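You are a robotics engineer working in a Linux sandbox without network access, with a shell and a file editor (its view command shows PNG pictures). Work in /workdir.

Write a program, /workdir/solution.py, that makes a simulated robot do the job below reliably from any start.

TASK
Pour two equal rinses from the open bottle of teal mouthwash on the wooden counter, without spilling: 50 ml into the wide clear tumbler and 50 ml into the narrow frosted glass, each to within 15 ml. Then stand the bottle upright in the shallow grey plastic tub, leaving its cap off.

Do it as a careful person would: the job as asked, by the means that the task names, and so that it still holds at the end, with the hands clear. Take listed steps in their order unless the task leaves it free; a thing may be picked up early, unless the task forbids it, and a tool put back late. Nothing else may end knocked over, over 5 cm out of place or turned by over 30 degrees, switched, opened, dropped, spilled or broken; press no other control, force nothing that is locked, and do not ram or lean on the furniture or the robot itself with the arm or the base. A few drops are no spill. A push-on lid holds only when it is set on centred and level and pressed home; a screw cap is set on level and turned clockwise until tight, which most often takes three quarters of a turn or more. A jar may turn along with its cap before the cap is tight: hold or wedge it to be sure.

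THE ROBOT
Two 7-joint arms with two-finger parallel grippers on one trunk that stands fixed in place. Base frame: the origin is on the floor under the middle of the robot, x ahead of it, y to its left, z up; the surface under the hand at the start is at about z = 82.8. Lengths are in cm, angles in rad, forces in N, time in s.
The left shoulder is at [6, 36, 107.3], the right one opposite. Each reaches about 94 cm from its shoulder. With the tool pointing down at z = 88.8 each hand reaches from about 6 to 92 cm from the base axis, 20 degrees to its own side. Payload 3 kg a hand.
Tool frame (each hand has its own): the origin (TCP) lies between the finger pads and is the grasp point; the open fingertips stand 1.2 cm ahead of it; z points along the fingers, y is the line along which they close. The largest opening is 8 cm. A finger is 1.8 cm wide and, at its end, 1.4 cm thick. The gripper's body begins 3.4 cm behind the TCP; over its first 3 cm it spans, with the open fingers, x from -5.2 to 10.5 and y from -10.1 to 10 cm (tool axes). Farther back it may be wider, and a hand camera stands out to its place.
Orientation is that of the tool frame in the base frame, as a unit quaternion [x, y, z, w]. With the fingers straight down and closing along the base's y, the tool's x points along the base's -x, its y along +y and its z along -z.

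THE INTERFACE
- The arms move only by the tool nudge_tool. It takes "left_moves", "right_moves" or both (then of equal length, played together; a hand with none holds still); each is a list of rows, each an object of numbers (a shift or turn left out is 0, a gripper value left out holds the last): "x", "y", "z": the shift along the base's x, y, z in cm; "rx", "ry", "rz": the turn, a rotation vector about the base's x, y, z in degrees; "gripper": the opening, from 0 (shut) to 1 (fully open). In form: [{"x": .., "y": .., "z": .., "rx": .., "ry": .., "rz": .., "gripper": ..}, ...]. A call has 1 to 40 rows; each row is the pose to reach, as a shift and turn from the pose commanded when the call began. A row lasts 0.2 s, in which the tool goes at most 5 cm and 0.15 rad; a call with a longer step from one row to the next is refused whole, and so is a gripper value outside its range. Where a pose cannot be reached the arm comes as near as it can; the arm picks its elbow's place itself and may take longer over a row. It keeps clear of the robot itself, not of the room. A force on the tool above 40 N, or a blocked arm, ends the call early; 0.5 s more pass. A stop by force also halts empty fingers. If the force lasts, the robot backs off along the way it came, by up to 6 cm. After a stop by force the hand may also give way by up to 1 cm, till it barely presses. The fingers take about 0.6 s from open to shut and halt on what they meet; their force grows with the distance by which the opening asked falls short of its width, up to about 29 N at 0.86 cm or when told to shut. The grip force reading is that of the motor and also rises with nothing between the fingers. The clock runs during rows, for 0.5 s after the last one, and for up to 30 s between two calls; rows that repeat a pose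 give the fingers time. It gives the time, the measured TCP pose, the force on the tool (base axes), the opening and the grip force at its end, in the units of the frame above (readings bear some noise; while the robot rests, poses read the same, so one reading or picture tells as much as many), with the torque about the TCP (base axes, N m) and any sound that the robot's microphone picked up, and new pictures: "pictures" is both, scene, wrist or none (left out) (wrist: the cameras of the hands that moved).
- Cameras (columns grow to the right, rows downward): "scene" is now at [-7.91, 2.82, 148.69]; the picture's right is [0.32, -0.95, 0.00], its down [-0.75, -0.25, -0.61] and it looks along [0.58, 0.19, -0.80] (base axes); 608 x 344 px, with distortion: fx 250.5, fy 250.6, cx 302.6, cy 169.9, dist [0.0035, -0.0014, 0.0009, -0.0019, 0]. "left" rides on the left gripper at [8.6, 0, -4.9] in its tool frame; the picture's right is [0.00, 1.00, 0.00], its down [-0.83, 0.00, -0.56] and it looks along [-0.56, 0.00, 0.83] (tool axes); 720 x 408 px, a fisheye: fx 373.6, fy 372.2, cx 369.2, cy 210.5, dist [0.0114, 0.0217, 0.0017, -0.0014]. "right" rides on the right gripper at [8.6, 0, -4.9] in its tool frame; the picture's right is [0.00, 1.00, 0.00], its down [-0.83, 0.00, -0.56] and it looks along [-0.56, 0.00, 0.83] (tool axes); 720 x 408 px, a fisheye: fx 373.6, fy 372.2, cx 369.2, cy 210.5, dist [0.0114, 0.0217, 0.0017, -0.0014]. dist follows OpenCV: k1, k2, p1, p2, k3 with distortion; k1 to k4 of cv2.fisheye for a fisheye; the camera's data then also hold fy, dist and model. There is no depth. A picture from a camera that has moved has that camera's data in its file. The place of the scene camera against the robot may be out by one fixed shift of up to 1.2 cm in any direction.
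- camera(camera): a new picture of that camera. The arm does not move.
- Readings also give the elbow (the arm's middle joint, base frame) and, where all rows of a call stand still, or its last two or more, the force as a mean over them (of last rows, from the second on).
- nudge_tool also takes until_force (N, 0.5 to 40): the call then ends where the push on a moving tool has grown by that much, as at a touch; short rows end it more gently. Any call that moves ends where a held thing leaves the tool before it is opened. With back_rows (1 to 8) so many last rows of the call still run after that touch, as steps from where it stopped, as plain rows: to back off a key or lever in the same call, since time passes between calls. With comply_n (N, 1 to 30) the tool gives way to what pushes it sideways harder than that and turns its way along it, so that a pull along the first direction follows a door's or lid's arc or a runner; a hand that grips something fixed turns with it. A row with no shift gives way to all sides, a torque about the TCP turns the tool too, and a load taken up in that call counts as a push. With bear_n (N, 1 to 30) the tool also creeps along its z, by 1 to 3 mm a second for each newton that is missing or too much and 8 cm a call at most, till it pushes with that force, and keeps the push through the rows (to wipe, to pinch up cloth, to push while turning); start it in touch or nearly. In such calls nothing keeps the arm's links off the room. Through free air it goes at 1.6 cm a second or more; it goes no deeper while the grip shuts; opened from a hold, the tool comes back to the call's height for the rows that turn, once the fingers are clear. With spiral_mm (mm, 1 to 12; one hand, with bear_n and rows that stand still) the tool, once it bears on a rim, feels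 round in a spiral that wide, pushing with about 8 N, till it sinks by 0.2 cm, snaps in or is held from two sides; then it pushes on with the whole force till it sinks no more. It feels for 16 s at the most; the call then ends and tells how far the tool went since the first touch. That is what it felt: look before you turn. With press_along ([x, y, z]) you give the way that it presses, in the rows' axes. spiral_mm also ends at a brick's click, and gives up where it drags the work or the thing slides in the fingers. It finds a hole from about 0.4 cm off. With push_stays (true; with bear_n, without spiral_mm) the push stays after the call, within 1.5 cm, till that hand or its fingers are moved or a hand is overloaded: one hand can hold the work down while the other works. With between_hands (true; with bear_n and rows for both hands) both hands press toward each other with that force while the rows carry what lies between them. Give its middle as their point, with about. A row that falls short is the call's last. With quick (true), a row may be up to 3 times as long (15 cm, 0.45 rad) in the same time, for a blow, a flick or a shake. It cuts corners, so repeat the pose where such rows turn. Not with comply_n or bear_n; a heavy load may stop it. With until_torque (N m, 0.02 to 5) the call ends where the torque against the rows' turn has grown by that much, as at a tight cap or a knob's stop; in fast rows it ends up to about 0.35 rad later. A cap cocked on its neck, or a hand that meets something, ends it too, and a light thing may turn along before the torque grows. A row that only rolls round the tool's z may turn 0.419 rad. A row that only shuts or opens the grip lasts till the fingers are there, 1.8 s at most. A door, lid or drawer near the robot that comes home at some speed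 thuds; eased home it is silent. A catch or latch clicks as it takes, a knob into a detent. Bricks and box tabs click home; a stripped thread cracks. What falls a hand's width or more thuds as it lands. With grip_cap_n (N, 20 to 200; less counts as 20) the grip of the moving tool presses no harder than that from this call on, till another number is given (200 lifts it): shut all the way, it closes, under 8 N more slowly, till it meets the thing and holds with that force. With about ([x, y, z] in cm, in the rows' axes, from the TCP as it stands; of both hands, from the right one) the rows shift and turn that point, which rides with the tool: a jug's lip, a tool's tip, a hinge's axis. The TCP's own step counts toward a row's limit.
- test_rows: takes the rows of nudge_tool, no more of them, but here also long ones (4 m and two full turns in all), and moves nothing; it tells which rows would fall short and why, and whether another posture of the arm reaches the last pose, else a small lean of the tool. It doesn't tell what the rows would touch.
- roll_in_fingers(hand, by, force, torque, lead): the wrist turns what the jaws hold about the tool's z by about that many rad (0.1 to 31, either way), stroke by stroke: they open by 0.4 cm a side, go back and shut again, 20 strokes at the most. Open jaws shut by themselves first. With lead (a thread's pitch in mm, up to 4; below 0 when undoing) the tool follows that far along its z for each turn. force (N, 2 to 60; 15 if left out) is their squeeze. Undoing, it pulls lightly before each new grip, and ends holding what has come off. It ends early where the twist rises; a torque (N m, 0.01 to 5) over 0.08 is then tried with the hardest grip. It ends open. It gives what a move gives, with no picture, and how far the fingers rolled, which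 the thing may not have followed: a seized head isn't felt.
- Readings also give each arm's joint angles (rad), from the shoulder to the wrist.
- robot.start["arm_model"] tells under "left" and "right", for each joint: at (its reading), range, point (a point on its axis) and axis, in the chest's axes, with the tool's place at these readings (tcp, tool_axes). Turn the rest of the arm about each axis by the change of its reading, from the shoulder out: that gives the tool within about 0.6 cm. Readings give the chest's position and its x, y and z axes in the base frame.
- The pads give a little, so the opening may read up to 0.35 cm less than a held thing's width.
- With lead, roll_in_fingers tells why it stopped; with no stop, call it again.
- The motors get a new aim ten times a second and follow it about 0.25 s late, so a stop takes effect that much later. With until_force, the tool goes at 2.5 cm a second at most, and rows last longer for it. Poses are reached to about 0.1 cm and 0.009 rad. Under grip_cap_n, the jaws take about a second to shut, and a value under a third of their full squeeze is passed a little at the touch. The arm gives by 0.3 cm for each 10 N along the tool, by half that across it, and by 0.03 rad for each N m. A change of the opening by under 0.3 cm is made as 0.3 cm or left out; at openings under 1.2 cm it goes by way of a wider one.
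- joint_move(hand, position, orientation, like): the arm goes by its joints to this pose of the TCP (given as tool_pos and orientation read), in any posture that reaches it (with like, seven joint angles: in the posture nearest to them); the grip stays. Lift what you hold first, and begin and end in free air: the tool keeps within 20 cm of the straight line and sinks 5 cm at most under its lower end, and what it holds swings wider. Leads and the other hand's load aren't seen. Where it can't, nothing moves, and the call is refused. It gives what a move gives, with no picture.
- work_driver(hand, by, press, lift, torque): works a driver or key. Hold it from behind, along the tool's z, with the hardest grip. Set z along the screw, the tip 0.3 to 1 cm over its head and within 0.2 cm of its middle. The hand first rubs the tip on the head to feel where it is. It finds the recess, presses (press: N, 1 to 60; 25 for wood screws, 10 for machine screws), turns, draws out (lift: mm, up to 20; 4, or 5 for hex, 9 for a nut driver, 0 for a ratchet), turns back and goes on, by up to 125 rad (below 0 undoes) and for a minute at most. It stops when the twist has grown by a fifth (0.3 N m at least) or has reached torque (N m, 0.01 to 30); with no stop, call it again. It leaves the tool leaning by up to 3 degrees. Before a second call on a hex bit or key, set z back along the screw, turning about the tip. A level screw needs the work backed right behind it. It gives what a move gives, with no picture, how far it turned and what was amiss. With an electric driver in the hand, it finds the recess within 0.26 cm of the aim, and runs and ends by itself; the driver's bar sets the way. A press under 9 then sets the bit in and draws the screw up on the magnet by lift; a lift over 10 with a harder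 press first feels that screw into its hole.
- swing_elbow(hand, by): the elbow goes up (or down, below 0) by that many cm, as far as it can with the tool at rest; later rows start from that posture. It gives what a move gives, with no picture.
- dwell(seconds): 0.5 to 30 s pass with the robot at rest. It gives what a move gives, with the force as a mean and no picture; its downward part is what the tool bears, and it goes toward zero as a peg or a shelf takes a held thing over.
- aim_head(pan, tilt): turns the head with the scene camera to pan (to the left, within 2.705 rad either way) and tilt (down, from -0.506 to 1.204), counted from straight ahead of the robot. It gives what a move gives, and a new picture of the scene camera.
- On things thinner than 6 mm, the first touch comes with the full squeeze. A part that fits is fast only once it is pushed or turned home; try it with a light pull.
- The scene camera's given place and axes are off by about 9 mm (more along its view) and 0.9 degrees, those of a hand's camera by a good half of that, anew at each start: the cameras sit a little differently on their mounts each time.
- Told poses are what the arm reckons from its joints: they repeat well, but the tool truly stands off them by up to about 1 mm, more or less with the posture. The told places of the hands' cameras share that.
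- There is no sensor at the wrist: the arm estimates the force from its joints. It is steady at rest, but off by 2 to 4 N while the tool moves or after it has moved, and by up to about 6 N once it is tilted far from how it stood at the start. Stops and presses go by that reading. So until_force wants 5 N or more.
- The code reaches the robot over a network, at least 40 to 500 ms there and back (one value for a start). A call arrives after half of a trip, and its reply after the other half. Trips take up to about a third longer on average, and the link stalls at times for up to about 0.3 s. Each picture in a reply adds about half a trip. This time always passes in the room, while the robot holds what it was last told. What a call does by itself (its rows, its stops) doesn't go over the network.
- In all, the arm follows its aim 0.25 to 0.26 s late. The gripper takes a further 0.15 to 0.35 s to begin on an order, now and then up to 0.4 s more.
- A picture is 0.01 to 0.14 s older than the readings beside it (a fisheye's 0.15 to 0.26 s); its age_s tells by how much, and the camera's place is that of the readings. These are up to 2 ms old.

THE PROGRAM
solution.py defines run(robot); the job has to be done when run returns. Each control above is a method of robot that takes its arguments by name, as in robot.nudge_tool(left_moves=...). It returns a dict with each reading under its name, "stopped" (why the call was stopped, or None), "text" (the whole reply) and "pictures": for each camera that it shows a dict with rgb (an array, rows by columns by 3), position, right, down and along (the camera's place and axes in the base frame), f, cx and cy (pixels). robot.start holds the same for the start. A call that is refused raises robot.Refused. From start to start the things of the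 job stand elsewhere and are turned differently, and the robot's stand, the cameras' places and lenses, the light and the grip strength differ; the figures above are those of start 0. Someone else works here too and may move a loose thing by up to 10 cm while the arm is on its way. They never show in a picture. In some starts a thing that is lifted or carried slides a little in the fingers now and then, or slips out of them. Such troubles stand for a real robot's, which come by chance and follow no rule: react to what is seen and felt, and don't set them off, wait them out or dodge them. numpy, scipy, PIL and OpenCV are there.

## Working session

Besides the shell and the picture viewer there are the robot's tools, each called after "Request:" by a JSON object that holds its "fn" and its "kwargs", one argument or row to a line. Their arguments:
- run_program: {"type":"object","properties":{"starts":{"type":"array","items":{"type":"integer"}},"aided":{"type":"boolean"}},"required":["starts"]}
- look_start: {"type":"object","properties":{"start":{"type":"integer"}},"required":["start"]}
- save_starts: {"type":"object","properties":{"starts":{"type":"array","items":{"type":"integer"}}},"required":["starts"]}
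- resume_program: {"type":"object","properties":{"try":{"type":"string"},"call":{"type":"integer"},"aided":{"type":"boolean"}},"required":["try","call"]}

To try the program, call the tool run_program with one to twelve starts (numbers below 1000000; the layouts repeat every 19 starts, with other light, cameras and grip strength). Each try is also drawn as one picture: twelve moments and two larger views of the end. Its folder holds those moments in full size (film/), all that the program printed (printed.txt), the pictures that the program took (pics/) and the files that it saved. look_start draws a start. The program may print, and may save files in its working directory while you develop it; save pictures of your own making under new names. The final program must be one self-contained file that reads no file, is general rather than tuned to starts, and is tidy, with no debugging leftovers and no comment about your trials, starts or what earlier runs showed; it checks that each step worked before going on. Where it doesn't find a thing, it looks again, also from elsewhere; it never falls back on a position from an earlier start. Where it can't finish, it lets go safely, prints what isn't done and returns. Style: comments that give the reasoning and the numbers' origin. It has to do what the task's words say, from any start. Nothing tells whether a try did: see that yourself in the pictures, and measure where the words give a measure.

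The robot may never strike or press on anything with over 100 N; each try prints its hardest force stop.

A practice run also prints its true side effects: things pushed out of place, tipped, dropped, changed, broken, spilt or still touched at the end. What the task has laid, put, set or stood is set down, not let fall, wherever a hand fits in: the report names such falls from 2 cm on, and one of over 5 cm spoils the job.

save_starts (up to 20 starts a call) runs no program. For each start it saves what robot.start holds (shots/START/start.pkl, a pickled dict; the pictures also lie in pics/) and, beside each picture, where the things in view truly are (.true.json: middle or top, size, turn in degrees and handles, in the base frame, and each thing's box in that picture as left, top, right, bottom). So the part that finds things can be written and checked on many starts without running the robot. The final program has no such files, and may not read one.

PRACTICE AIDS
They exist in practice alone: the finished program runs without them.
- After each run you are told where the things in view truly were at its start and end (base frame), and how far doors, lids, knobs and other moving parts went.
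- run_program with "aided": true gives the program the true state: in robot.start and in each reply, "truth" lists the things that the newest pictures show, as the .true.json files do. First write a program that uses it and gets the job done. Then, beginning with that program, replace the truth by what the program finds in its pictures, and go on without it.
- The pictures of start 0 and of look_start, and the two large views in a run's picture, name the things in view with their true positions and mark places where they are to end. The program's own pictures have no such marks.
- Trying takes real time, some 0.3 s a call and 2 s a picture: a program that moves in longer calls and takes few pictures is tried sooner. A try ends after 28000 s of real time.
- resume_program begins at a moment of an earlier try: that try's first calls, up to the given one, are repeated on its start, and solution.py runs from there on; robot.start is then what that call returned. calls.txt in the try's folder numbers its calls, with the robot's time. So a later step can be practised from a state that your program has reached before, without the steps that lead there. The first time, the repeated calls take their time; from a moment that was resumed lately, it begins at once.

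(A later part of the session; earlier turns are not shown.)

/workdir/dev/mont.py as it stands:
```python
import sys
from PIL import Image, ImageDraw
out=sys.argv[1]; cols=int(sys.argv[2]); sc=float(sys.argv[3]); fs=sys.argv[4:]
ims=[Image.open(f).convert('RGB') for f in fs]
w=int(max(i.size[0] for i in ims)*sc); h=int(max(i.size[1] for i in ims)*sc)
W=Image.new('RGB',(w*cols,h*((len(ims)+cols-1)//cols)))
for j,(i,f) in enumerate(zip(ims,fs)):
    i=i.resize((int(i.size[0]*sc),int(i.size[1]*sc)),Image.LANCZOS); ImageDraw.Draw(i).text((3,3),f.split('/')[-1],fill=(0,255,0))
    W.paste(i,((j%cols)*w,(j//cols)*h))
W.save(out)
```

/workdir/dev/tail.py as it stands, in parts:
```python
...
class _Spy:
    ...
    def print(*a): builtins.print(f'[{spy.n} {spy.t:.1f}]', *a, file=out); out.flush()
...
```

```bash
cd /workdir/dev; cat parts/30_room.py parts/50_plan.py parts/60_drive.py; cat t55.py; cat clean.py; cat tail.py
```

```text
# ---------------------------------------------------------------------------- the room

class Room:
    """What the arms keep clear of: counter, wall, basin, the things of the job and all else."""

    # The basin's height and the tap's, measured in pictures from the side.  Nothing that stands
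    # farther than BACK from the wall is taller than the basin; the tap is 20 cm into the basin.
    BASIN, TALL, BACK = 8.3, 22.0, 19.0

    def __init__(self, views, things):
        self.things = things
        self.sheet = sheet = Sheet((20, -75), (115, 70), 0.5)
        woods = [view.wood().astype(np.float32) for view in views]

        def wood_behind(height):
            pixels = [view.project(sheet.at(TOP + height)) for view in views]
            return sum((sample(w, p) > 0.5) & v.shows(p) for v, w, p in zip(views, woods, pixels)) >= 2

        # Nothing stands at a point through which two views see the wood.
        empty = np.array([wood_behind(height) for height in np.arange(self.TALL)])
        x, y = np.moveaxis(sheet.xy, -1, 0)
        rows = x[empty[0][:, np.abs(y[0] + 7) < 18].mean(1) > 0.4, 0]
        if len(rows) < 40:
            raise Unfinished('the counter was not recognised')
        self.front, self.wall = rows[0], rows[-1] - 0.5
        self.basin = y[0, empty[0][(x[:, 0] > self.front + 8) & (x[:, 0] < self.wall - 3)].mean(0) > 0.4][0] - 0.2

        height = np.where(empty.any(0), empty.argmax(0), self.TALL)
        height = np.where(x < self.wall - self.BACK, np.minimum(height, self.BASIN), height)
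        # The basin and the things have better models, and glare hides the wood at the front.
        height[(x < self.front + 10) | (x > self.wall - 2) | (y < self.basin + 3)] = 0
        for name, thing in things.items():
            height[gap_to(name, thing, sheet.at(TOP)) < 3] = 0
        height[(x > self.wall - self.BACK) & (y < self.basin - 20)] = self.TALL
        height = ndimage.maximum_filter(ndimage.grey_opening(height, 3), 3)[::2, ::2]
        self.clutter = ndimage.distance_transform_edt(height[..., None] <= np.arange(40) - 0.5 * (np.arange(40) > 0))

    def gap(self, points, skip=()):
        """Distance of each point from the nearest obstacle, but for those named in skip."""
        x, y, z = points[..., 0], points[..., 1], points[..., 2] - TOP
        cells = np.stack([x - self.sheet.low[0], y - self.sheet.low[1], z])
        # The basin begins 4.5 cm behind the counter's edge; its corners are rounded by 1.5 cm.
        beside_basin = corner(self.front + 6 - x, y - self.basin + 1.5) - 1.5
        gaps = [self.wall - x, corner(beside_basin, z - self.BASIN),
                ndimage.map_coordinates(self.clutter, cells, order=1, mode='nearest') - 0.3]
        if 'counter' not in skip:
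            gaps.append(z)
        gaps += [gap_to(name, thing, points) for name, thing in self.things.items() if name not in skip]
        return np.min(gaps, 0)

    def free_spots(self):
        """Places on bare wood where the bottle can stand in any yaw, with 3 cm to spare."""
        x, y = grid(np.arange(self.front + 12, self.wall - 10, 4), np.arange(self.basin + 8, COUNTER[1][1] - 15, 4))
        spots = np.column_stack([x, y, np.full_like(x, TOP)])
        return spots[self.gap(spots, ('counter', 'bottle')) > 7]


# ---------------------------------------------------------------------------- planning

# The fingers take the flask by its flat faces, coming along its wide side with the camera on
# top, so that pouring is a plain pitch forward.  These are the tool's poses in the bottle's frame:
# as deep as the palm allows, which stays 0.5 cm off the shoulder.  The steeper one lifts the
# hand over the basin, but dips the camera lower in a pour.
GRIPS = [pose((-1.3, 0, 8.5), tool_axes(0.0, 45.0)), pose((-1.9, 0, 8.4), tool_axes(0.0, 57.0))]
HELD, OPEN = 4.2, 6.4           # openings of the fingers: on the flask, and 1.1 cm off each face
BACK_OFF = np.array([-3.4, 0, 7.3])     # from the grip to where the fingertips are over the mouth
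LIFT = 13 * UP                          # the bottle's foot then clears the glasses by 2.5 cm
RINSES = ('tumbler', 'glass')
ENTRY_TILT = 30.0                       # a pour begins and ends here; a full bottle runs over at 60


def flask_cells():
    """The middles of cells of 0.25 cm that fill the bottle's hollow, and one cell's volume."""
    x, y, z = grid(*(np.arange(low + 0.125, high, 0.25) for low, high in ((-4, 4), (-2.25, 2.25), (FLASK_FLOOR, 14.6))))
    half = np.interp(z, *FLASK.T)
    inside = (x / (half - FLASK_WALL)) ** 4 + (y / (half * FLASK_FLAT - FLASK_WALL)) ** 4 < 1
    return np.column_stack([x, y, z])[inside], 0.25 ** 3


CELLS, CELL = flask_cells()


def lip_of(roll):
    """The lowest point of the mouth, for a bottle that is rolled about its axis and then tipped."""
    mouth = flask_ring(FLASK[-1, 0], 48, FLASK_WALL)
    return mouth[np.argmax(mouth @ heading(-roll))]


def tilt_for(content, roll):
    """The tilt at which the bottle keeps just this much; it loses about 7 ml for each degree."""
    tilts = np.arange(120.0, 39.0, -4.0)
    depths = (CELLS - lip_of(roll)) @ (about(1, tilts) @ about(2, roll))[:, 2].T
    return float(np.interp(content, (depths < 0).sum(0) * CELL, tilts))


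def rate_stands(room, hand, grip, bottles):
    """How well the hand can set the bottle down in each pose and leave it, or come and take it."""
    keys = [bottles @ shifted(grip, by) for by in (BACK_OFF, BACK_OFF / 2, 0 * UP, LIFT / 2, LIFT)]
    return Limb(hand, OPEN).rate(room, np.stack(keys, 1), ('bottle',), least=0.2)


def tub_stands(room, hand, grip):
    """Poses for the bottle in the tub, the best first.  The tub's floor is 6.6 cm wide and the
    flask 4.2 cm thick; turned by 20 degrees it still has 0.5 cm on each side."""
    tub = room.things['tub']
    end, swing, along = grid((0, 180), np.arange(-20, 21, 5), (0, -2.5, 2.5))
    bottles = pose(tub.place + along[:, None] * heading(tub.yaw) + TUB_FLOOR * UP, about(2, tub.yaw + end + swing))
    marks = rate_stands(room, hand, grip, bottles) - (swing / 22) ** 2 - np.abs(along) / 12
    return ranked(marks, bottles)


def ranked(marks, options):
    """(mark, option) for all that can be done, the best first."""
    return [(marks[i], options[i]) for i in np.argsort(-marks) if np.isfinite(marks[i])]


class Pour(namedtuple('Pour', 'name azimuth roll lift')):
    """A way to pour into the named glass: the bottle is rolled about its axis and tips toward
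    azimuth; its lip stays lift above the least height that the glass allows."""

    # The stream lands 1 to 2 cm beyond the lip, so the lip stays this far short of the middle.
    SHORT = {'tumbler': 1.4, 'glass': 0.7}

    def bottle(self, grip, tilts):
        """The bottle's poses for a glass at the origin and an azimuth of 0.  The lip sinks as the
        bottle tips: as far as leaves 1.2 cm between the rim and the bottle or the hand.  At the
        entry tilt it is another 5.5 cm higher, so that the foot clears a glass that was moved."""
        axes = about(1, tilts) @ about(2, self.roll)
        heights = SOLIDS[self.name][3] + np.arange(17, 1.4, -0.25)
        lips = np.multiply.outer(heights + TOP, UP) - [self.SHORT[self.name], 0, 0]
        bottles = pose(lips[:, None] - axes @ lip_of(self.roll), axes)
        balls = placed(np.vstack([hand_balls(HELD), held_balls(grip)]), bottles @ grip)
        gap = (gap_to(self.name, Thing(TOP * UP, 0.0), balls[..., :3]) - balls[..., 3]).min(-1)
        lowest = np.maximum((gap > 1.2).cumprod(0).sum(0) - 1, 0)
        lifts = self.lift + np.interp(tilts, (ENTRY_TILT, 65), (5.5, 0))
        return shifted(bottles[lowest, np.arange(len(tilts))], np.multiply.outer(lifts - TOP, UP))

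    def tools(self, room, grip, tilts):
        glass = pose(room.things[self.name].place, about(2, self.azimuth))
        return glass[..., None, :, :] @ self.bottle(grip, np.array(tilts, float)) @ grip

    def sweep(self, room, grip, remains):
        """The hand's poses from the entry tilt until the bottle keeps so much, and for 6 degrees
        more: the flow lags behind the tilt, and the bottle may be emptier than it looked."""
        return self.tools(room, grip, tilts_between(ENTRY_TILT, tilt_for(remains, self.roll) + 6))


def tilts_between(first, last, step=7.0):
    return np.linspace(first, last, int(abs(last - first) / step) + 2)


def pours(room, hand, grip, name, remains):
    """Ways to pour into a glass until the bottle keeps so much, the best first.  A rolled bottle
    pours from a corner of its mouth and a high lip aims worse, so both are last resorts."""
    azimuths = np.arange(0.0, 360.0, 10.0)
    limb, marks, options = Limb(hand, HELD, grip), [], []
    for roll, lift in ((0, 0), (0, 1.5), (20, 0), (-20, 0), (35, 0), (-35, 0), (0, 3)):
        paths = Pour(name, azimuths, roll, lift).sweep(room, grip, remains)
        marks.append(limb.rate(room, paths, (name,), least=1.0) - np.sqrt(abs(roll)) / 5 - lift / 3)
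        options += [Pour(name, azimuth, roll, lift) for azimuth in azimuths]
        if np.max(marks[-1]) > 1.5:
            break
    return ranked(np.concatenate(marks), options)


def viewpoints(room, hand, name, steepness, others, screens, distances=(22, 28, 35, 42, 50)):
    """Poses from which the hand's camera, under the hand, sees a thing from nearby and so
    many degrees above the level, the best first.  The arm keeps clear of the balls in others,
    and its sight of those in screens."""
    azimuth, slope, distance, pan = grid(range(0, 360, 10), steepness + np.array([0, 8, 16]), distances, (0, -28, 28))
    target = room.things[name].place + 3 * UP
    away = np.sin(np.radians(slope))[:, None] * UP - np.cos(np.radians(slope))[:, None] * heading(azimuth)
    axes = tool_axes(azimuth + pan + 180, 180 - 34 - slope)
    tools = pose(target + distance[:, None] * away - axes @ CAMERA, axes)
    marks = Limb(hand, 8.0).rate(room, tools[:, None], others=others, least=2.0)
    # The cone from the camera to the thing's foot, as a row of balls that shrink toward the camera.
    share = np.linspace(0.08, 1, 16)
    cone = np.dstack([target + (distance[:, None] * share)[..., None] * away[:, None],
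                      np.tile((1 - share) * 3.5, (len(tools), 1))])
    clear = np.minimum(room.gap(cone[..., :3], (name, 'counter')) - cone[..., 3], gap_between(cone, screens)).min(1)
    # Bare wood is the best ground to see mouthwash against.
    ground = np.clip(room.gap(target - 2 * UP + 9 * heading(azimuth), ('counter', name)), 0, 3)
    marks += np.clip(clear, -2, 1.5) / 2 + ground / 8 - (slope - steepness) / 25 - distance / 18 - np.abs(pan) / 100
    return ranked(np.where(clear > -1.5, marks, -np.inf), tools)


# ---------------------------------------------------------------------------- driving

class Arms:
    """The robot's controls, in terms of poses."""

    def __init__(self, robot):
        self.robot, self.reading = robot, robot.start
        self.mounts = {hand: np.zeros(6) for hand in SIDE}

    def tool(self, hand):
        axes = Rotation.from_quat(self.reading[hand + '_orientation']).as_matrix()
        return pose(self.reading[hand + '_tool_pos'], axes)

    def opening(self, hand):
        return self.reading[hand + '_gripper_width']

    def view(self, hand):
        """The picture that came with the last reading."""
        return View(self.reading['pictures'][hand], self.mounts[hand])

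    def look(self, hand):
        return View(self.robot.camera(camera=hand)['pictures'][hand], self.mounts[hand])

    def turns(self, hand, path):
        """The rotation vectors from the hand to each pose; they go on smoothly past half a turn."""
        q = Rotation.from_matrix(axes_of(path) @ axes_of(self.tool(hand)).T).as_quat()
        q *= np.cumprod(np.where(dot(q, np.vstack([[0, 0, 0, 1], q[:-1]])) < 0, -1, 1))[:, None]
        return 2 * np.degrees(np.arctan2(norm(q[:, :3]), q[:, 3]))[:, None] * unit(q[:, :3])

    def rows(self, hand, path):
        """Rows count from the commanded pose, which is the measured one to 0.1 cm."""
        moves = np.column_stack([place_of(path) - place_of(self.tool(hand)), self.turns(hand, path)])
        return {hand + '_moves': [dict(zip(('x', 'y', 'z', 'rx', 'ry', 'rz'), row)) for row in moves.tolist()]}

    def reaches(self, hand, path):
        some = np.unique(np.linspace(len(path) - 1, 0, 40).round().astype(int))
        try:
            return 'every row is in reach' in self.robot.test_rows(**self.rows(hand, path[some]))['text']
        except self.robot.Refused:
            return False

    def nudge(self, **arguments):
        """One call; returns whether it ended at the touch that until_force asked for."""
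        try:
            self.reading = self.robot.nudge_tool(**arguments)
        except self.robot.Refused as refusal:
            raise Setback(f'a move was refused ({refusal})') from refusal
        stopped = self.reading['stopped'] or ''
        if 'left the tool' in stopped:
            raise Missing('bottle', 'in the fingers any more')
        if stopped and 'until_force' not in arguments:
            raise Setback(f'an arm was {stopped}')
        return bool(stopped)

    def follow(self, hand, path, rest=0):
        """Go along the path, 0.2 s for each pose, and stay for rest rows at its end."""
        ahead = np.concatenate([path] + [path[-1:]] * rest)
        while len(ahead):
            count = (norm(self.turns(hand, ahead[:40])) < 175).cumprod().sum()
            self.nudge(**self.rows(hand, ahead[:count]))
            error = np.linalg.inv(ahead[count - 1]) @ self.tool(hand)
            if norm(place_of(error)) > 1.0 or norm(turn_of(axes_of(error))) > 4:
                raise Setback(f'the {hand} arm fell short')
            ahead = ahead[count:]

    def move(self, hand, keys, rest=0, **pace):
        self.follow(hand, through(self.tool(hand), keys, **pace), rest)

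    def follow_in_view(self, hand, path):
        """A short move that ends with a picture from each hand: (this hand's, the other's)."""
        self.nudge(**self.rows(hand, path), **{OTHER[hand] + '_moves': [{'x': 0.0}] * len(path)}, pictures='wrist')
        return self.view(hand), self.view(OTHER[hand])

    def feel(self, hand, goal, step):
        """Go toward the goal until the hand meets something; returns whether it did.
        The force reading drifts by up to 4 N on the move, so a touch is 8 N."""
        return self.nudge(**self.rows(hand, glide(self.tool(hand), goal, step)), until_force=8)

    def set_fingers(self, hand, opening):
        self.nudge(**{hand + '_moves': [{'gripper': opening / 8}]})
from clean import *
run='014_start1907'; m,T,b=survey_of(run); print(m,b); ims=[]; H=None
for n in (32,35,38,40,43,45,47,66):
    f=f'/workdir/runs/{run}/pics/{n:03d}_left.png'; v=view(G,f,m); tool=tool_of(v); B0=tool@np.linalg.inv(GRIPS[0])
    if H is None: s,sc=fit_collar(v,B0,np.zeros(4),(-.9,.9),(-.3,.3),(-.4,.7)); H=Hold('left',0,[],fit_lean(v,B0,s))
    else: H.track(v,tool)
    B=tool@np.linalg.inv(H.grip()); w,sc=fit_collar(v,B0,np.r_[H.first[:3],H.seen[3]],(-1.2,2.7),(-.3,.3),(-4.5,.45))
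    print(n,(H.seen-H.first).round(2),'tilt',round(tilt_of(B),1),'foot',(place_of(B)-TOP*UP).round(2),'wide',(w-H.first).round(2),round(sc,2),'tcp in bottle',place_of(H.grip()).round(2))
    im=cv2.imread(f)[...,::-1].copy(); D=displaced(B0,H.seen)
    for pts in [heading(np.arange(0,360,15))*r+COLLAR_HEIGHT*UP for r in RIMS['bottle'][1]]+[SHOULDER[::2]]:
        for p in v.project(carry(D,pts)): cv2.circle(im,tuple(p.round().astype(int).tolist()),1,(0,255,0),-1)
    ims.append(cv2.resize(im[140:,230:510],None,fx=1.6,fy=1.6))
sheet('/tmp/m.png',ims,4)
# helpers for runs of the clean build (no calls.pkl)
from data import *
from lib import *
import os
G=parts(); globals().update(G)
CAMAX=np.array([[0,1,0],[-.829,0,-.559],[-.559,0,.829]]).T
def files(run): return sorted(f for f in glob.glob(f'/workdir/runs/{run}/pics/*.png') if 'scene' not in f)
def tool_of(v):
    R=Rotation.from_matrix(axes_of(v.told)@CAMAX.T).as_matrix(); return pose(place_of(v.told)-R@CAMERA,R)
def survey_of(run):
    c=f'/workdir/runs/{run}/survey.pkl'
    if not os.path.exists(c):
        m={h:np.zeros(6) for h in SIDE}; V=[view(G,f,m) for f in files(run)[:10]]
        calibrate(V,search_counter(V,1.2)[0],m); T,_=search_counter(V,.3); calibrate(V,T,m)
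        pickle.dump((m,{k:tuple(t) for k,t in T.items()},read_bottle(V,T['bottle'].place)),open(c,'wb'))
    m,T,b=pickle.load(open(c,'rb')); return m,{k:Thing(*t) for k,t in T.items()},b


# ---- dev tail: logs calls, never part of the final program
import pickle as _pk, sys as _sys, traceback as _tb, time as _tm
_run = run
class _Spy:
    def __init__(s, r): s._r = r; s.log = []; s.start = r.start; s.Refused = r.Refused; s.n = 0; s.t = 0
    def __getattr__(s, k):
        f = getattr(s._r, k)
        def g(**kw):
            r = f(**kw); s.n += 1; s.t = r.get('time_s', s.t)
            d = {a: b for a, b in r.items() if a != 'pictures'}
            j = _J[0]; who = []; fr = _sys._getframe(1)
            while fr and len(who) < 7: who.append(fr.f_code.co_name); fr = fr.f_back
            st = dict(todo=list(j.todo), things=j.room and {n: tuple(t) for n, t in j.room.things.items()}, mounts={h: m.copy() for h, m in j.arms.mounts.items()},
                      hold=j.hold and dict(j.hold.__dict__, grip=j.hold.grip()), tools={h: j.arms.tool(h) for h in SIDE}, poured=dict(j.poured), filled=j.filled)
            s.log.append((s.n, k, {a: (len(b) if isinstance(b, list) else b) for a, b in kw.items()}, d, st, who))
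            if k == 'test_rows' and 'every row' not in r['text']: print('   TEST', r['text'][r['text'].find('('):][:130])
            if r.get('stopped'): print('   STOP', r['stopped'][:80])
            return r
        return g
_J = [None]; _init = Job.__init__
def _i(s, r): _J[0] = s; _init(s, r)
Job.__init__ = _i
def inspect(j):
    for name in ('tumbler', 'glass'):
        got = 0
        for hand in sorted(SIDE, key=lambda h: -SIDE[h] * j.room.things[name].place[1]):
            others = j.balls(OTHER[hand]); seen = []
            for _, tool in viewpoints(j.room, hand, name, 14, others, others, (17, 22, 28))[:60]:
                if got < INSPECT and all(norm(place_of(tool) - p) > 12 for p in seen) and j.travel(hand, tool, rest=1):
                    j.arms.look(hand); got += 1; seen.append(place_of(tool)); print('inspect', name, hand)
            j.park(hand)
    v = j.closer_views('bottle'); p = j.room.things['bottle'].place + TUB_FLOOR * UP
    if v: left = (read_bottle(v, p)[1] - FLASK_FLOOR) * FLASK_SECTION; print('left in bottle', len(v), round(left), 'gone', round(j.filled - left))
INSPECT = 1
INJECT = [((68, -15), (50, -8), 'bottle', (6, 6)), ((59, -1), (44, 3), 'tumbler', (-2, 8)), ((52, 7), (65, 11), 'glass', (7, -6)), ((51, 3), (46, 13), 'tub', (-3, -9)),
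          ((51, -17), (60, 3), 'bottle', (3.5, 2)), ((59, -23), (63, 8), 'glass', (-2.5, -1.5)), ((56, -9), (63, 17), 'tub', (2, 3))]
_survey = Job.survey
def _s(j):
    _survey(j); T = j.room.things
    for b, g, name, d in INJECT:
        if norm(T['bottle'].place[:2] - b) < 2 and norm(T['glass'].place[:2] - g) < 2:
            T[name] = Thing(T[name].place + (*d, 0), T[name].yaw + 25); print('INJECT', name, d); break
Job.survey = _s
def run(robot):
    global print
    spy = _Spy(robot); out = open('log.txt', 'w'); import builtins
    def print(*a): builtins.print(f'[{spy.n} {spy.t:.1f}]', *a, file=out); out.flush()
    try:
        _run(spy); t = spy.t
        if INSPECT and not _J[0].hold: inspect(_J[0])
    except Exception: _tb.print_exc(file=out); builtins.print('CRASH', _tb.format_exc()[-300:])
    finally:
        j = _J[0]; builtins.print('todo', j.todo, {k: round(v) for k, v in j.poured.items()}, 'filled', j.filled and round(j.filled), 't', spy.t)
        _pk.dump(spy.log, open('calls.pkl', 'wb')); out.close()
```

```bash
cd /workdir/runs/014_start1907; ls; ls pics | head -150 | tr '\n' ' '; cat printed.txt; sed -n 20,80p calls.txt | cut -c1-200
```

```text
calls.txt
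film
film.png
pics
printed.txt
solution.py
survey.pkl
000_left.json 000_left.png 000_right.json 000_right.png 000_scene.json 000_scene.png 004_right.json 004_right.png 006_right.json 006_right.png 008_right.json 008_right.png 011_right.json 011_right.png 015_left.json 015_left.png 017_left.json 017_left.png 019_left.json 019_left.png 022_left.json 022_left.png 029_left.json 029_left.png 032_left.json 032_left.png 035_left.json 035_left.png 038_left.json 038_left.png 040_left.json 040_left.png 043_left.json 043_left.png 045_left.json 045_left.png 047_left.json 047_left.png 055_right.json 055_right.png 061_right.json 061_right.png 066_left.json 066_left.png 071_left.json 071_left.png 078_left.json 078_left.png 082_left.json 082_left.png 088_right.json 088_right.png 091_right.json 091_right.png 098_left.json 098_left.png 102_left.json 102_left.png 108_right.json 108_right.png 111_right.json 111_right.png Setback: the bottle met something on its way down.
Setback: the bottle is not in the fingers any more.
Setback: the bottle is not where it was.
Stopped: the bottle no longer stands where it was, and was not found near there.
Not done: the rinse in the tumbler.
Not done: the rinse in the glass.
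Not done: the bottle is not in the tub.
20 48.8 s nudge_tool
21 49.0 s test_rows
22 55.3 s nudge_tool
23 55.5 s camera
24 57.5 s nudge_tool
25 59.2 s nudge_tool
26 59.4 s camera
27 61.8 s nudge_tool
28 62.0 s camera
29 62.9 s test_rows
30 64.1 s nudge_tool
31 64.3 s camera
32 66.1 s nudge_tool
33 66.3 s camera
34 68.7 s nudge_tool
35 68.9 s camera
36 70.7 s nudge_tool
37 70.8 s camera
38 72.6 s nudge_tool
39 72.7 s camera
40 74.8 s nudge_tool
41 75.1 s test_rows
42 80.4 s nudge_tool
43 80.9 s test_rows
44 85.4 s nudge_tool
45 85.5 s camera
46 86.0 s test_rows
47 91.2 s nudge_tool
48 93.0 s nudge_tool
49 93.2 s camera
50 93.6 s test_rows
51 98.8 s nudge_tool
52 99.7 s nudge_tool
53 99.9 s camera
54 101.2 s test_rows
55 103.8 s nudge_tool
56 105.2 s nudge_tool
57 105.4 s camera
58 105.7 s test_rows
59 108.4 s nudge_tool
60 108.8 s test_rows
61 114.0 s nudge_tool
62 115.1 s nudge_tool
63 115.2 s camera
64 115.6 s test_rows
65 120.0 s nudge_tool
66 120.2 s camera
67 120.5 s test_rows
68 122.5 s nudge_tool
69 122.8 s test_rows
70 127.1 s nudge_tool
71 127.2 s camera
72 127.6 s test_rows
73 129.6 s nudge_tool
74 129.7 s camera
75 130.1 s test_rows
76 134.3 s nudge_tool
77 134.7 s test_rows
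78 140.0 s nudge_tool
79 141.0 s nudge_tool
80 141.2 s camera
```

```bash
cd /workdir/dev; python t55.py; cat lib.py data.py | head -70
```

```text
{'left': array([ 0.08234484,  0.25633617, -0.12849255,  0.66985055,  0.52760564,
       -0.27709895]), 'right': array([ 0.00875138,  0.33597024, -0.33678731, -0.21198968,  0.30427373,
        0.44013648])} (np.float64(7.613907612712584), 7.394551984084207)
32 [0. 0. 0. 0.] tilt 0.3 foot [51.55  7.41 -0.11] wide [-0.    0.    0.01  0.  ] 1.1 tcp in bottle [-1.27  0.    8.5 ]
35 [ 0.63 -0.04 -2.52 16.  ] tilt 16.3 foot [48.71  7.02 10.85] wide [ 0.51 -0.05 -3.11 16.  ] 1.1 tcp in bottle [-1.4   0.04 10.55]
38 [ 0.5  -0.06 -2.37 16.5 ] tilt 1.2 foot [58.66  0.18 12.96] wide [ 0.65 -0.05 -3.26 16.5 ] 0.97 tcp in bottle [-1.23  0.06 10.44]
40 [ 6.60e-01  1.00e-02 -2.73e+00  2.00e+01] tilt 2.6 foot [58.47  0.2   3.49] wide [ 0.82 -0.05 -3.47 20.  ] 0.96 tcp in bottle [-1.360e+00 -1.000e-02  1.065e+01]
43 [ 0.68 -0.04 -2.6  21.25] tilt 1.4 foot [58.64  0.19  0.83] wide [ 0.85 -0.05 -3.47 21.25] 0.97 tcp in bottle [-1.29  0.04 10.49]
45 [ 0.68 -0.05 -2.59 21.  ] tilt 1.0 foot [58.74  0.23  0.81] wide [ 0.83 -0.05 -3.46 21.  ] 0.97 tcp in bottle [-1.3   0.05 10.49]
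47 [ 0.68 -0.06 -2.57 21.25] tilt 1.1 foot [58.8   0.23  0.85] wide [ 0.84 -0.04 -3.47 21.25] 0.98 tcp in bottle [-1.28  0.06 10.46]
66 [-0.33 -0.04 -2.95 21.75] tilt 46.7 foot [45.84 52.09 29.08] wide [-0.34 -0.04 -2.97 21.75] 0.94 tcp in bottle [-0.47  0.04 11.18]
import numpy as np, cv2, pickle, json, glob
from scipy.spatial.transform import Rotation as Rot
def unit(v): v=np.asarray(v,float); return v/np.linalg.norm(v)
def rotm(v): return Rot.from_rotvec(np.asarray(v,float)).as_matrix()
def rotv(R): return Rot.from_matrix(R).as_rotvec()
def tool_R(az,pitch,cam_up=True):
    """tool z at azimuth az, pitch below the horizontal (deg); cam_up: tool x is the upper side"""
    a,p=np.radians([az,pitch])
    z=np.array([np.cos(a)*np.cos(p),np.sin(a)*np.cos(p),-np.sin(p)])
    x=np.array([np.cos(a)*np.sin(p),np.sin(a)*np.sin(p),np.cos(p)])
    if not cam_up: x=-x
    return np.c_[x,np.cross(z,x),z]
class Kin:
    def __init__(s,start,hand):
        m=start['arm_model'][hand]; c=np.array(start['chest position'])
        s.at=np.array(m['at']); s.rng=np.array(m['range']); s.pt=np.array(m['point'])+c
        s.ax=np.array([unit(a) for a in m['axis']]); s.tcp=np.array(m['tcp'])+c
        u,_,vt=np.linalg.svd(np.array(m['tool_axes']).T); s.R0=u@vt
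    def fk(s,q):
        R=np.eye(3); t=np.zeros(3); P=[];A=[]
        for i in range(7):
            P.append(R@s.pt[i]+t); A.append(R@s.ax[i])
            Ri=cv2.Rodrigues(s.ax[i]*(q[i]-s.at[i]))[0]
            t=t+R@(s.pt[i]-Ri@s.pt[i]); R=R@Ri
        return R@s.tcp+t,R@s.R0,np.array(P),np.array(A)
    def ik(s,p,R,q0,n=60,margin=0.05):
        q=np.array(q0,float)
        for _ in range(n):
            t,Rt,P,A=s.fk(q)
            e=np.r_[(p-t)/30,cv2.Rodrigues(R@Rt.T)[0].ravel()]
            if np.linalg.norm(e)<1e-3: return q,True
            J=np.r_[np.cross(A,t-P).T/30,A.T]
            dq=J.T@np.linalg.solve(J@J.T+0.003*np.eye(6),e)
            dq*=min(1,0.4/np.abs(dq).max())
            q=np.clip(q+dq,s.rng[:,0]+margin,s.rng[:,1]-margin)
        return q,False
class Cam:
    def __init__(s,d,rgb=None):
        s.d=d; s.rgb=d.get('rgb') if rgb is None else rgb
        s.p=np.array(d['position'],float); s.R=np.c_[d['right'],d['down'],d['along']]
        s.f=np.array([d['f'],d['fy']]); s.c=np.array([d['cx'],d['cy']]); s.k=np.array(d['dist'],float); s.fish=d['model']=='fisheye'
    def proj(s,P):
        P=np.asarray(P,float); X=(P-s.p)@s.R
        if s.fish:
            r=np.hypot(X[...,0],X[...,1])+1e-9; th=np.arctan2(r,X[...,2]); t2=th*th
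            d=th*(1+t2*(s.k[0]+t2*(s.k[1]+t2*(s.k[2]+t2*s.k[3]))))
            return X[...,:2]*(d/r)[...,None]*s.f+s.c
        x=X[...,0]/X[...,2];y=X[...,1]/X[...,2];r2=x*x+y*y;k=s.k
        g=1+r2*(k[0]+r2*(k[1]+r2*k[4]))
        return np.stack([x*g+2*k[2]*x*y+k[3]*(r2+2*x*x),y*g+k[2]*(r2+2*y*y)+2*k[3]*x*y],-1)*s.f+s.c
    def ray(s,uv):
        m=(np.asarray(uv,float)-s.c)/s.f
        if s.fish:
            d=np.hypot(m[...,0],m[...,1])+1e-9; th=d.copy()
            for _ in range(8):
                t2=th*th; th=d/(1+t2*(s.k[0]+t2*(s.k[1]+t2*(s.k[2]+t2*s.k[3]))))
            v=np.concatenate([m*(np.sin(th)/d)[...,None],np.cos(th)[...,None]],-1)
        else:
            v=np.concatenate([m,np.ones(m.shape[:-1]+(1,))],-1); v/=np.linalg.norm(v,axis=-1,keepdims=True)
        return v@s.R.T
    def at_z(s,uv,z):
        r=s.ray(uv); return s.p+r*((z-s.p[2])/r[...,2])[...,None]
def load_cam(png):
    d=json.load(open(png[:-4]+'.json')); return Cam(d,cv2.imread(png)[...,::-1].copy())
def truth(s):
    th={}
    for f in glob.glob(f'/workdir/shots/{s}/pics/*.true.json'):
        for t in json.load(open(f))['things']: th[t['name']]=t
    return th
def start(s): return pickle.load(open(f'/workdir/shots/{s}/start.pkl','rb'))
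```

View /tmp/m.png

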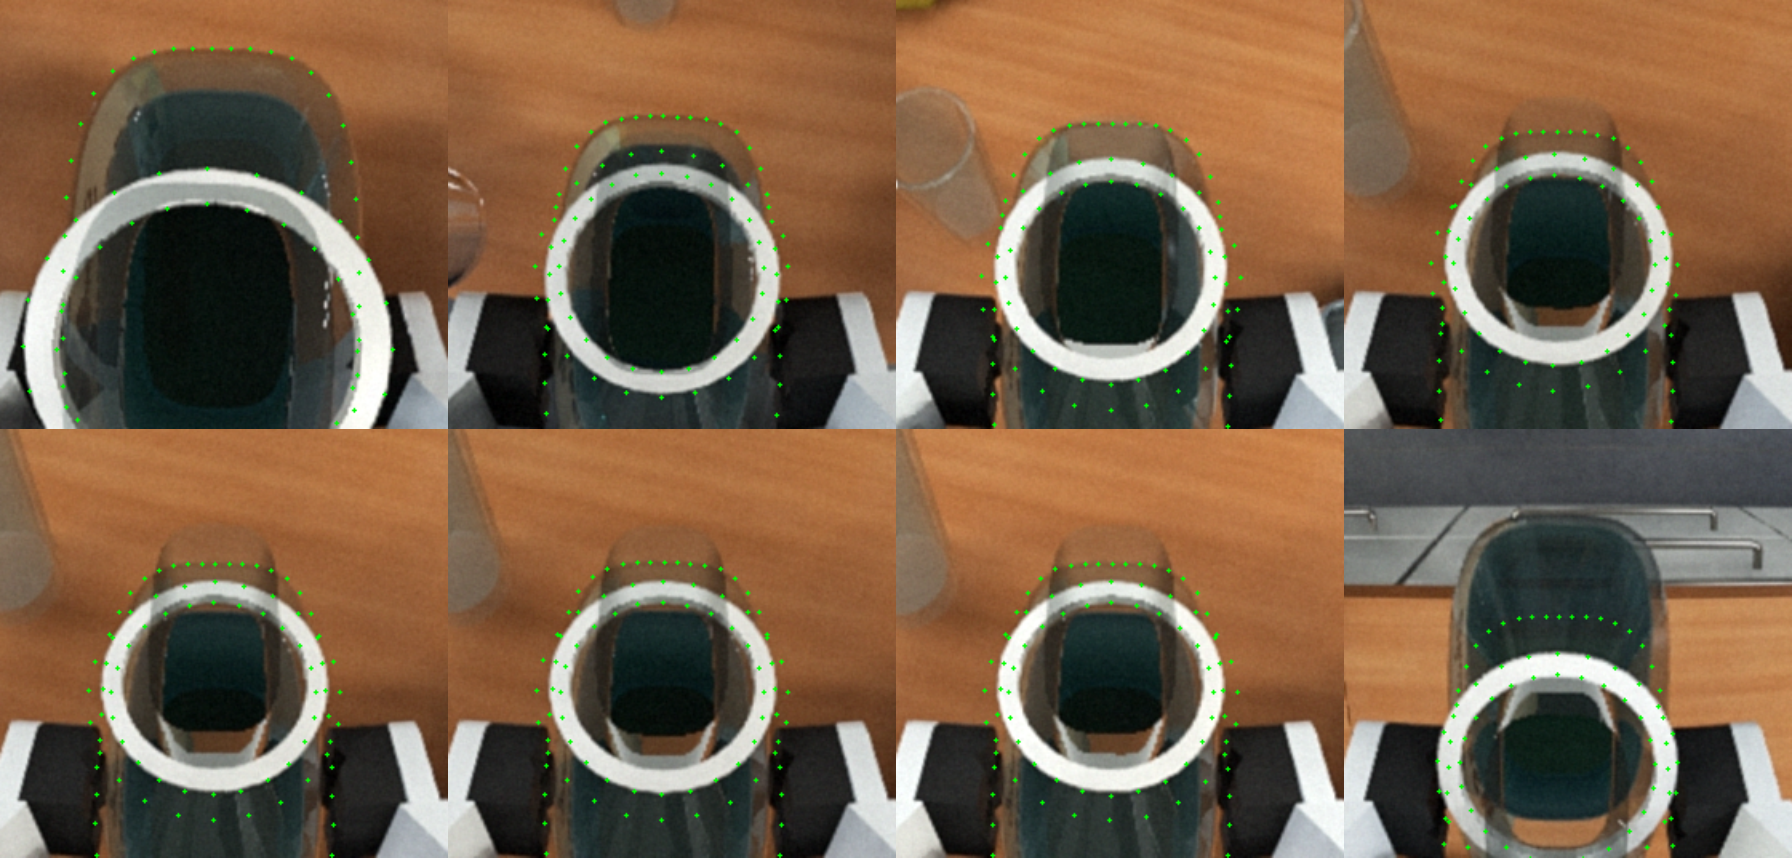

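```bash
cd /workdir/runs/014_start1907; python /workdir/dev/mont.py /tmp/m2.png 2 1.0 pics/032_left.png pics/035_left.png pics/040_left.png pics/047_left.png pics/055_right.png pics/061_right.png; ls film
```

```text
00_0s.png
01_12s.png
02_26s.png
03_55s.png
04_69s.png
05_80s.png
06_86s.png
07_99s.png
08_114s.png
09_127s.png
10_142s.png
11_160s.png
```

View /tmp/m2.png

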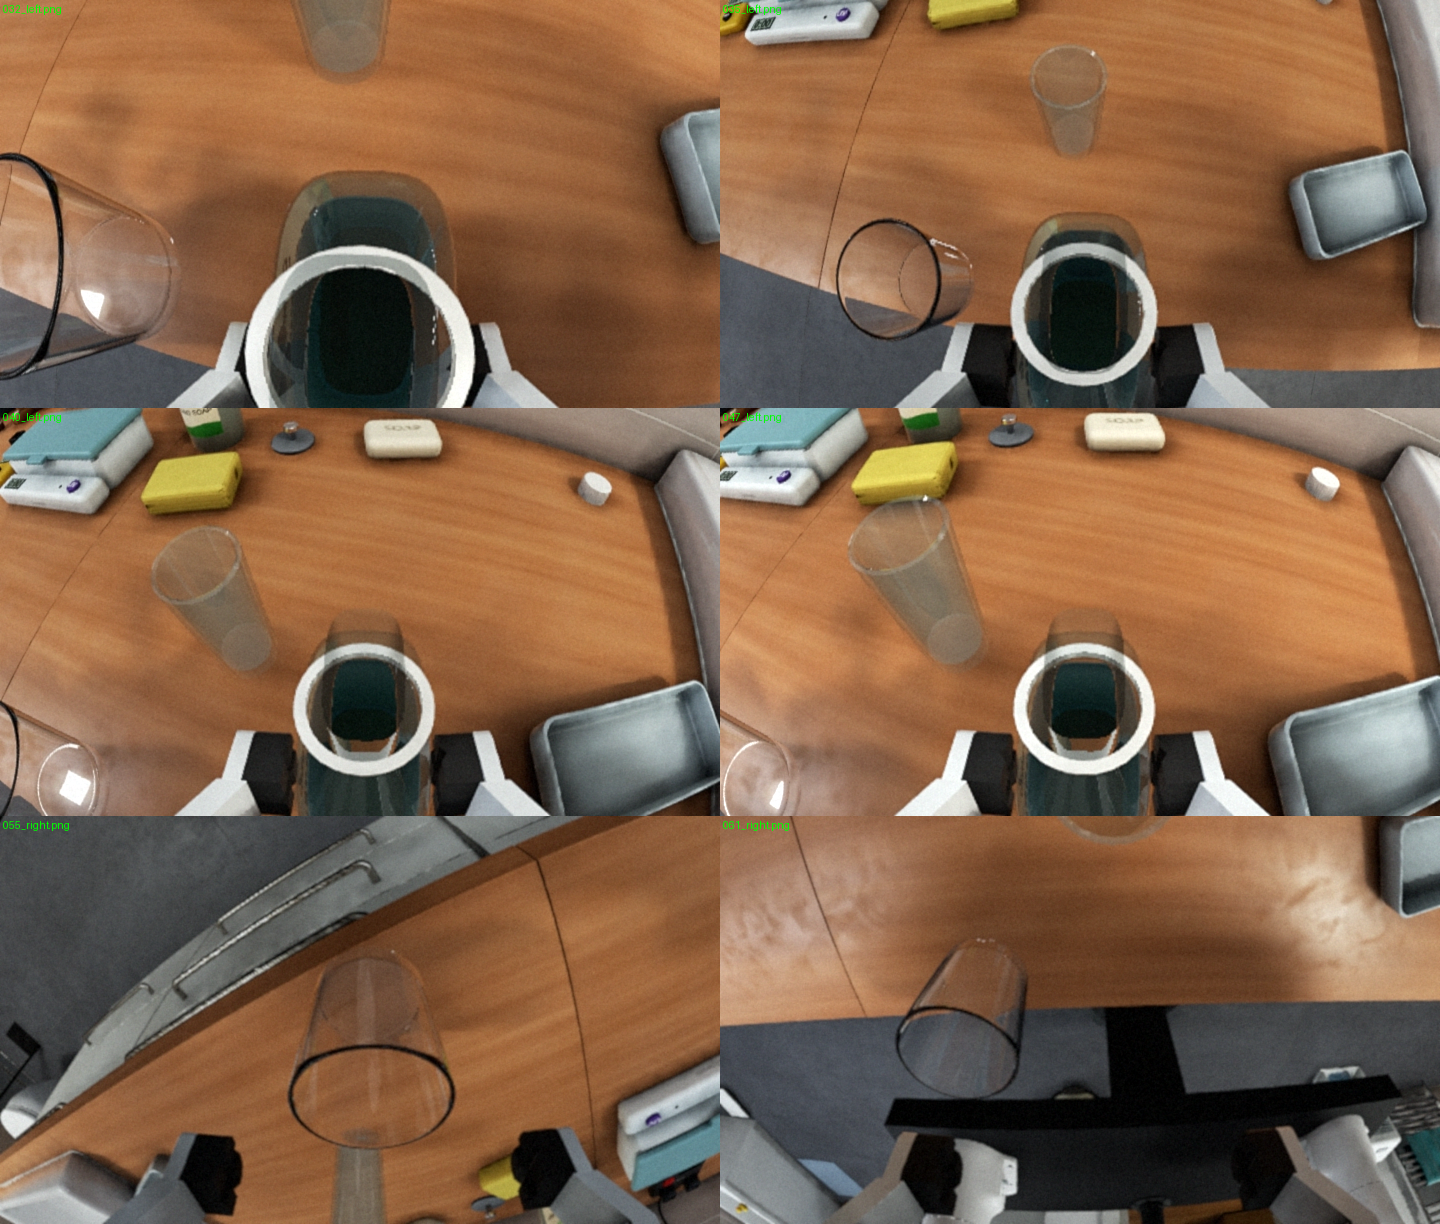

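```bash
cd /workdir/runs/014_start1907; python - <<'E'
import cv2
for f in ['03_55s','04_69s','05_80s']:
    im=cv2.imread(f'film/{f}.png'); print(im.shape)
E
python /workdir/dev/mont.py /tmp/m2.png 2 1.4 film/04_69s.png film/05_80s.png film/06_86s.png film/08_114s.png
```

```text
(400, 640, 3)
(400, 640, 3)
(400, 640, 3)
```

View /tmp/m2.png

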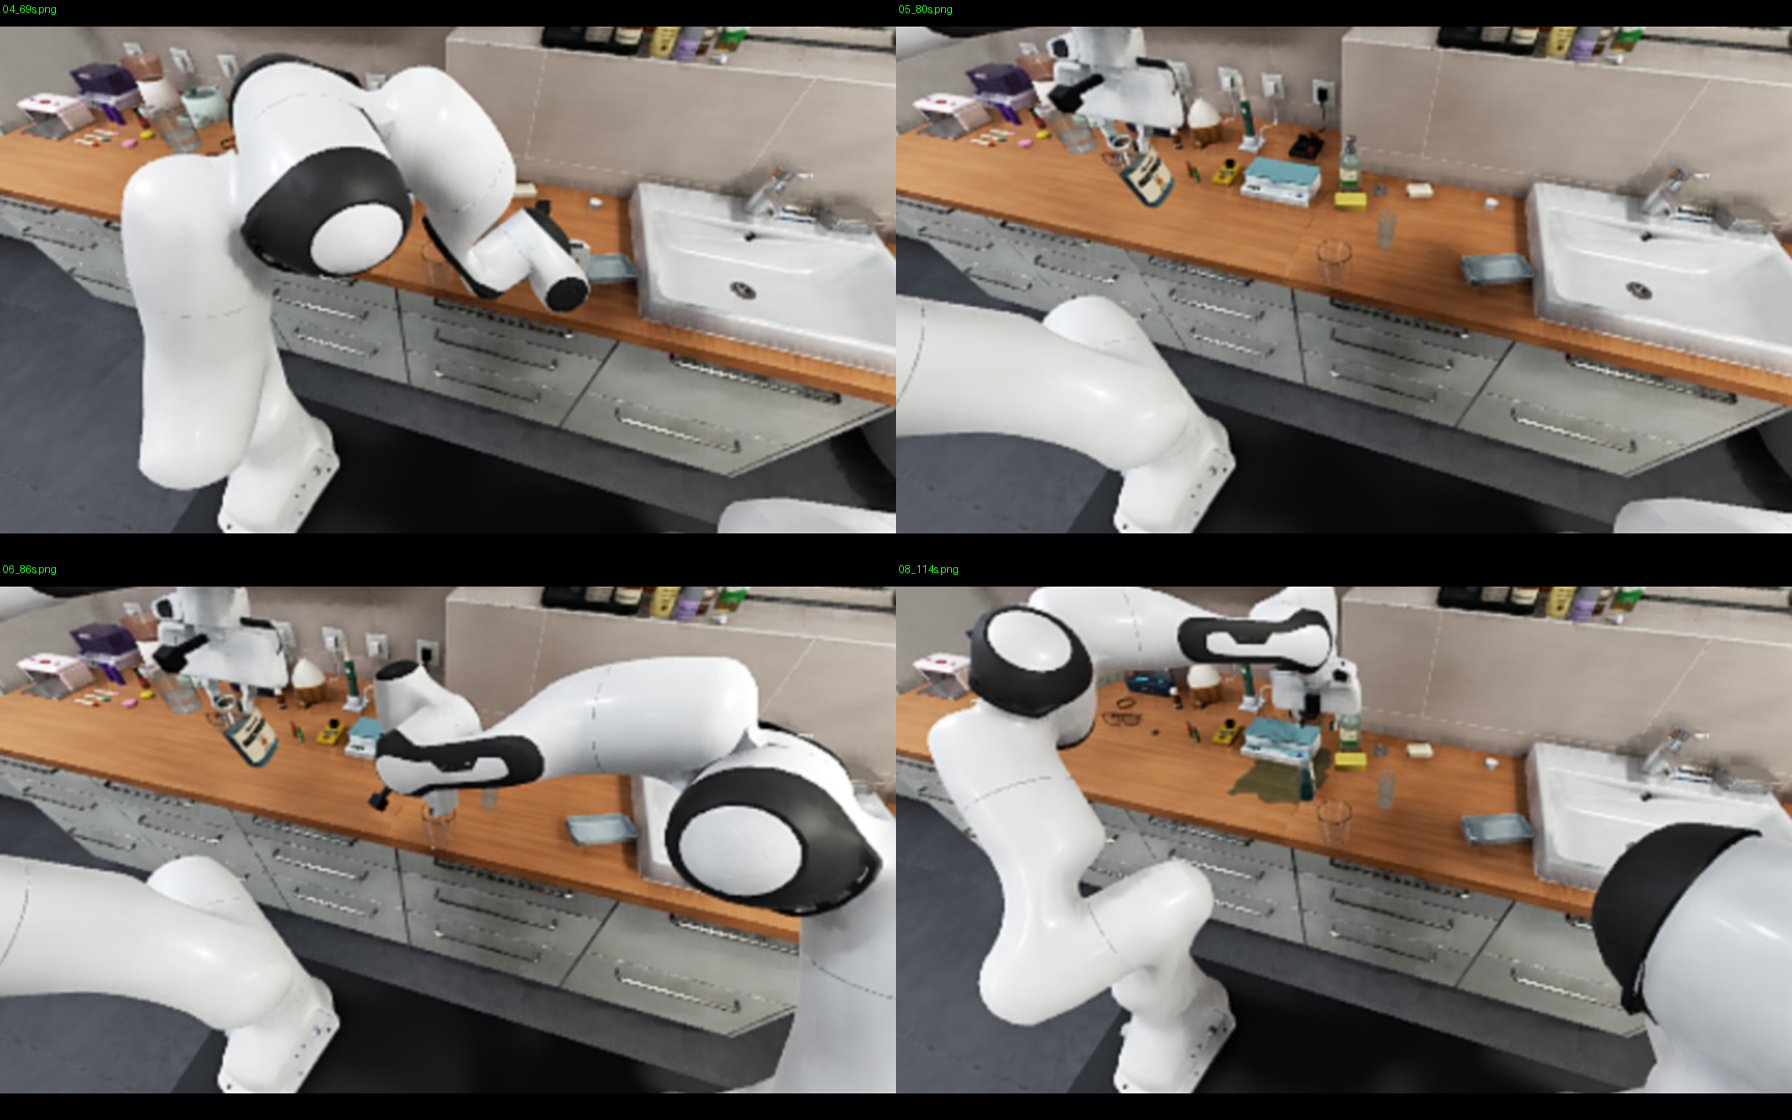

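```bash
cd /workdir; cat dev/t19.py | head -30; cat > solution.py <<'E'
import pickle
def run(robot):
    s = robot.start
    print({k: v for k, v in s.items() if k.startswith('left') })
    log = []
    def look(tag):
        r = robot.nudge_tool(left_moves=[{'x': 0.0}], pictures='wrist')
        b = [t for t in r['truth'] if 'mouthwash' in str(t.get('name')) or 'bottle' in str(t.get('name'))]
        print(tag, r['time_s'], r['left_tool_pos'], r['left_gripper_width'], r['left_grasp_force'], r['left_force'], b[:1])
    look('lifted')
    robot.dwell(seconds=2)
    look('later')
    r = robot.nudge_tool(left_moves=[{'z': -2.0*k} for k in (1, 2, 3)])
    look('down 6')
    r = robot.nudge_tool(left_moves=[{'z': -0.4*k} for k in range(1, 18)], until_force=8)
    print(r['stopped'])
    look('touch')
    robot.nudge_tool(left_moves=[{'gripper': 0.8}])
    look('open')
    robot.nudge_tool(left_moves=[{'z': 2.0*k} for k in (1, 2, 3, 4)])
    look('up')
E
```

```text
from data import *
G=parts(); globals().update(G)
d,L=calls(sys.argv[1]); lo,hi=map(int,sys.argv[2:4])
for i,(n,k,kw,r,st,who) in enumerate(L[:-1]):
    if not lo<=n<=hi or k=='test_rows': continue
    nx=L[i+1][4]; hold=nx['hold']; b=tr(r,'bottle')
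    if not hold or not b: continue
    h=hold['hand']; tool=nx['tools'][h]
    if k=='nudge_tool': tool=pose(r[h+'_tool_pos'],Rotation.from_quat(r[h+'_orientation']).as_matrix())
    else: tool=st['tools'][h]
    B=tool@np.linalg.inv(hold['grip']); B0=tool@np.linalg.inv(GRIPS[hold['style']])
    print(n,k[:5],who[1:3],r.get('time_s'),'true mid',((b['centre']-place_of(tool))@axes_of(tool)).round(2),'est',((carry(B,7.3*UP[None])[0]-place_of(tool))@axes_of(tool)).round(2),'tilt true',b['tilt'],'est %.1f nominal %.1f'%tuple(np.degrees(np.arccos([B[2,2],B0[2,2]]))),r.get(h+'_gripper_width'),r.get(h+'_grasp_force'))
```

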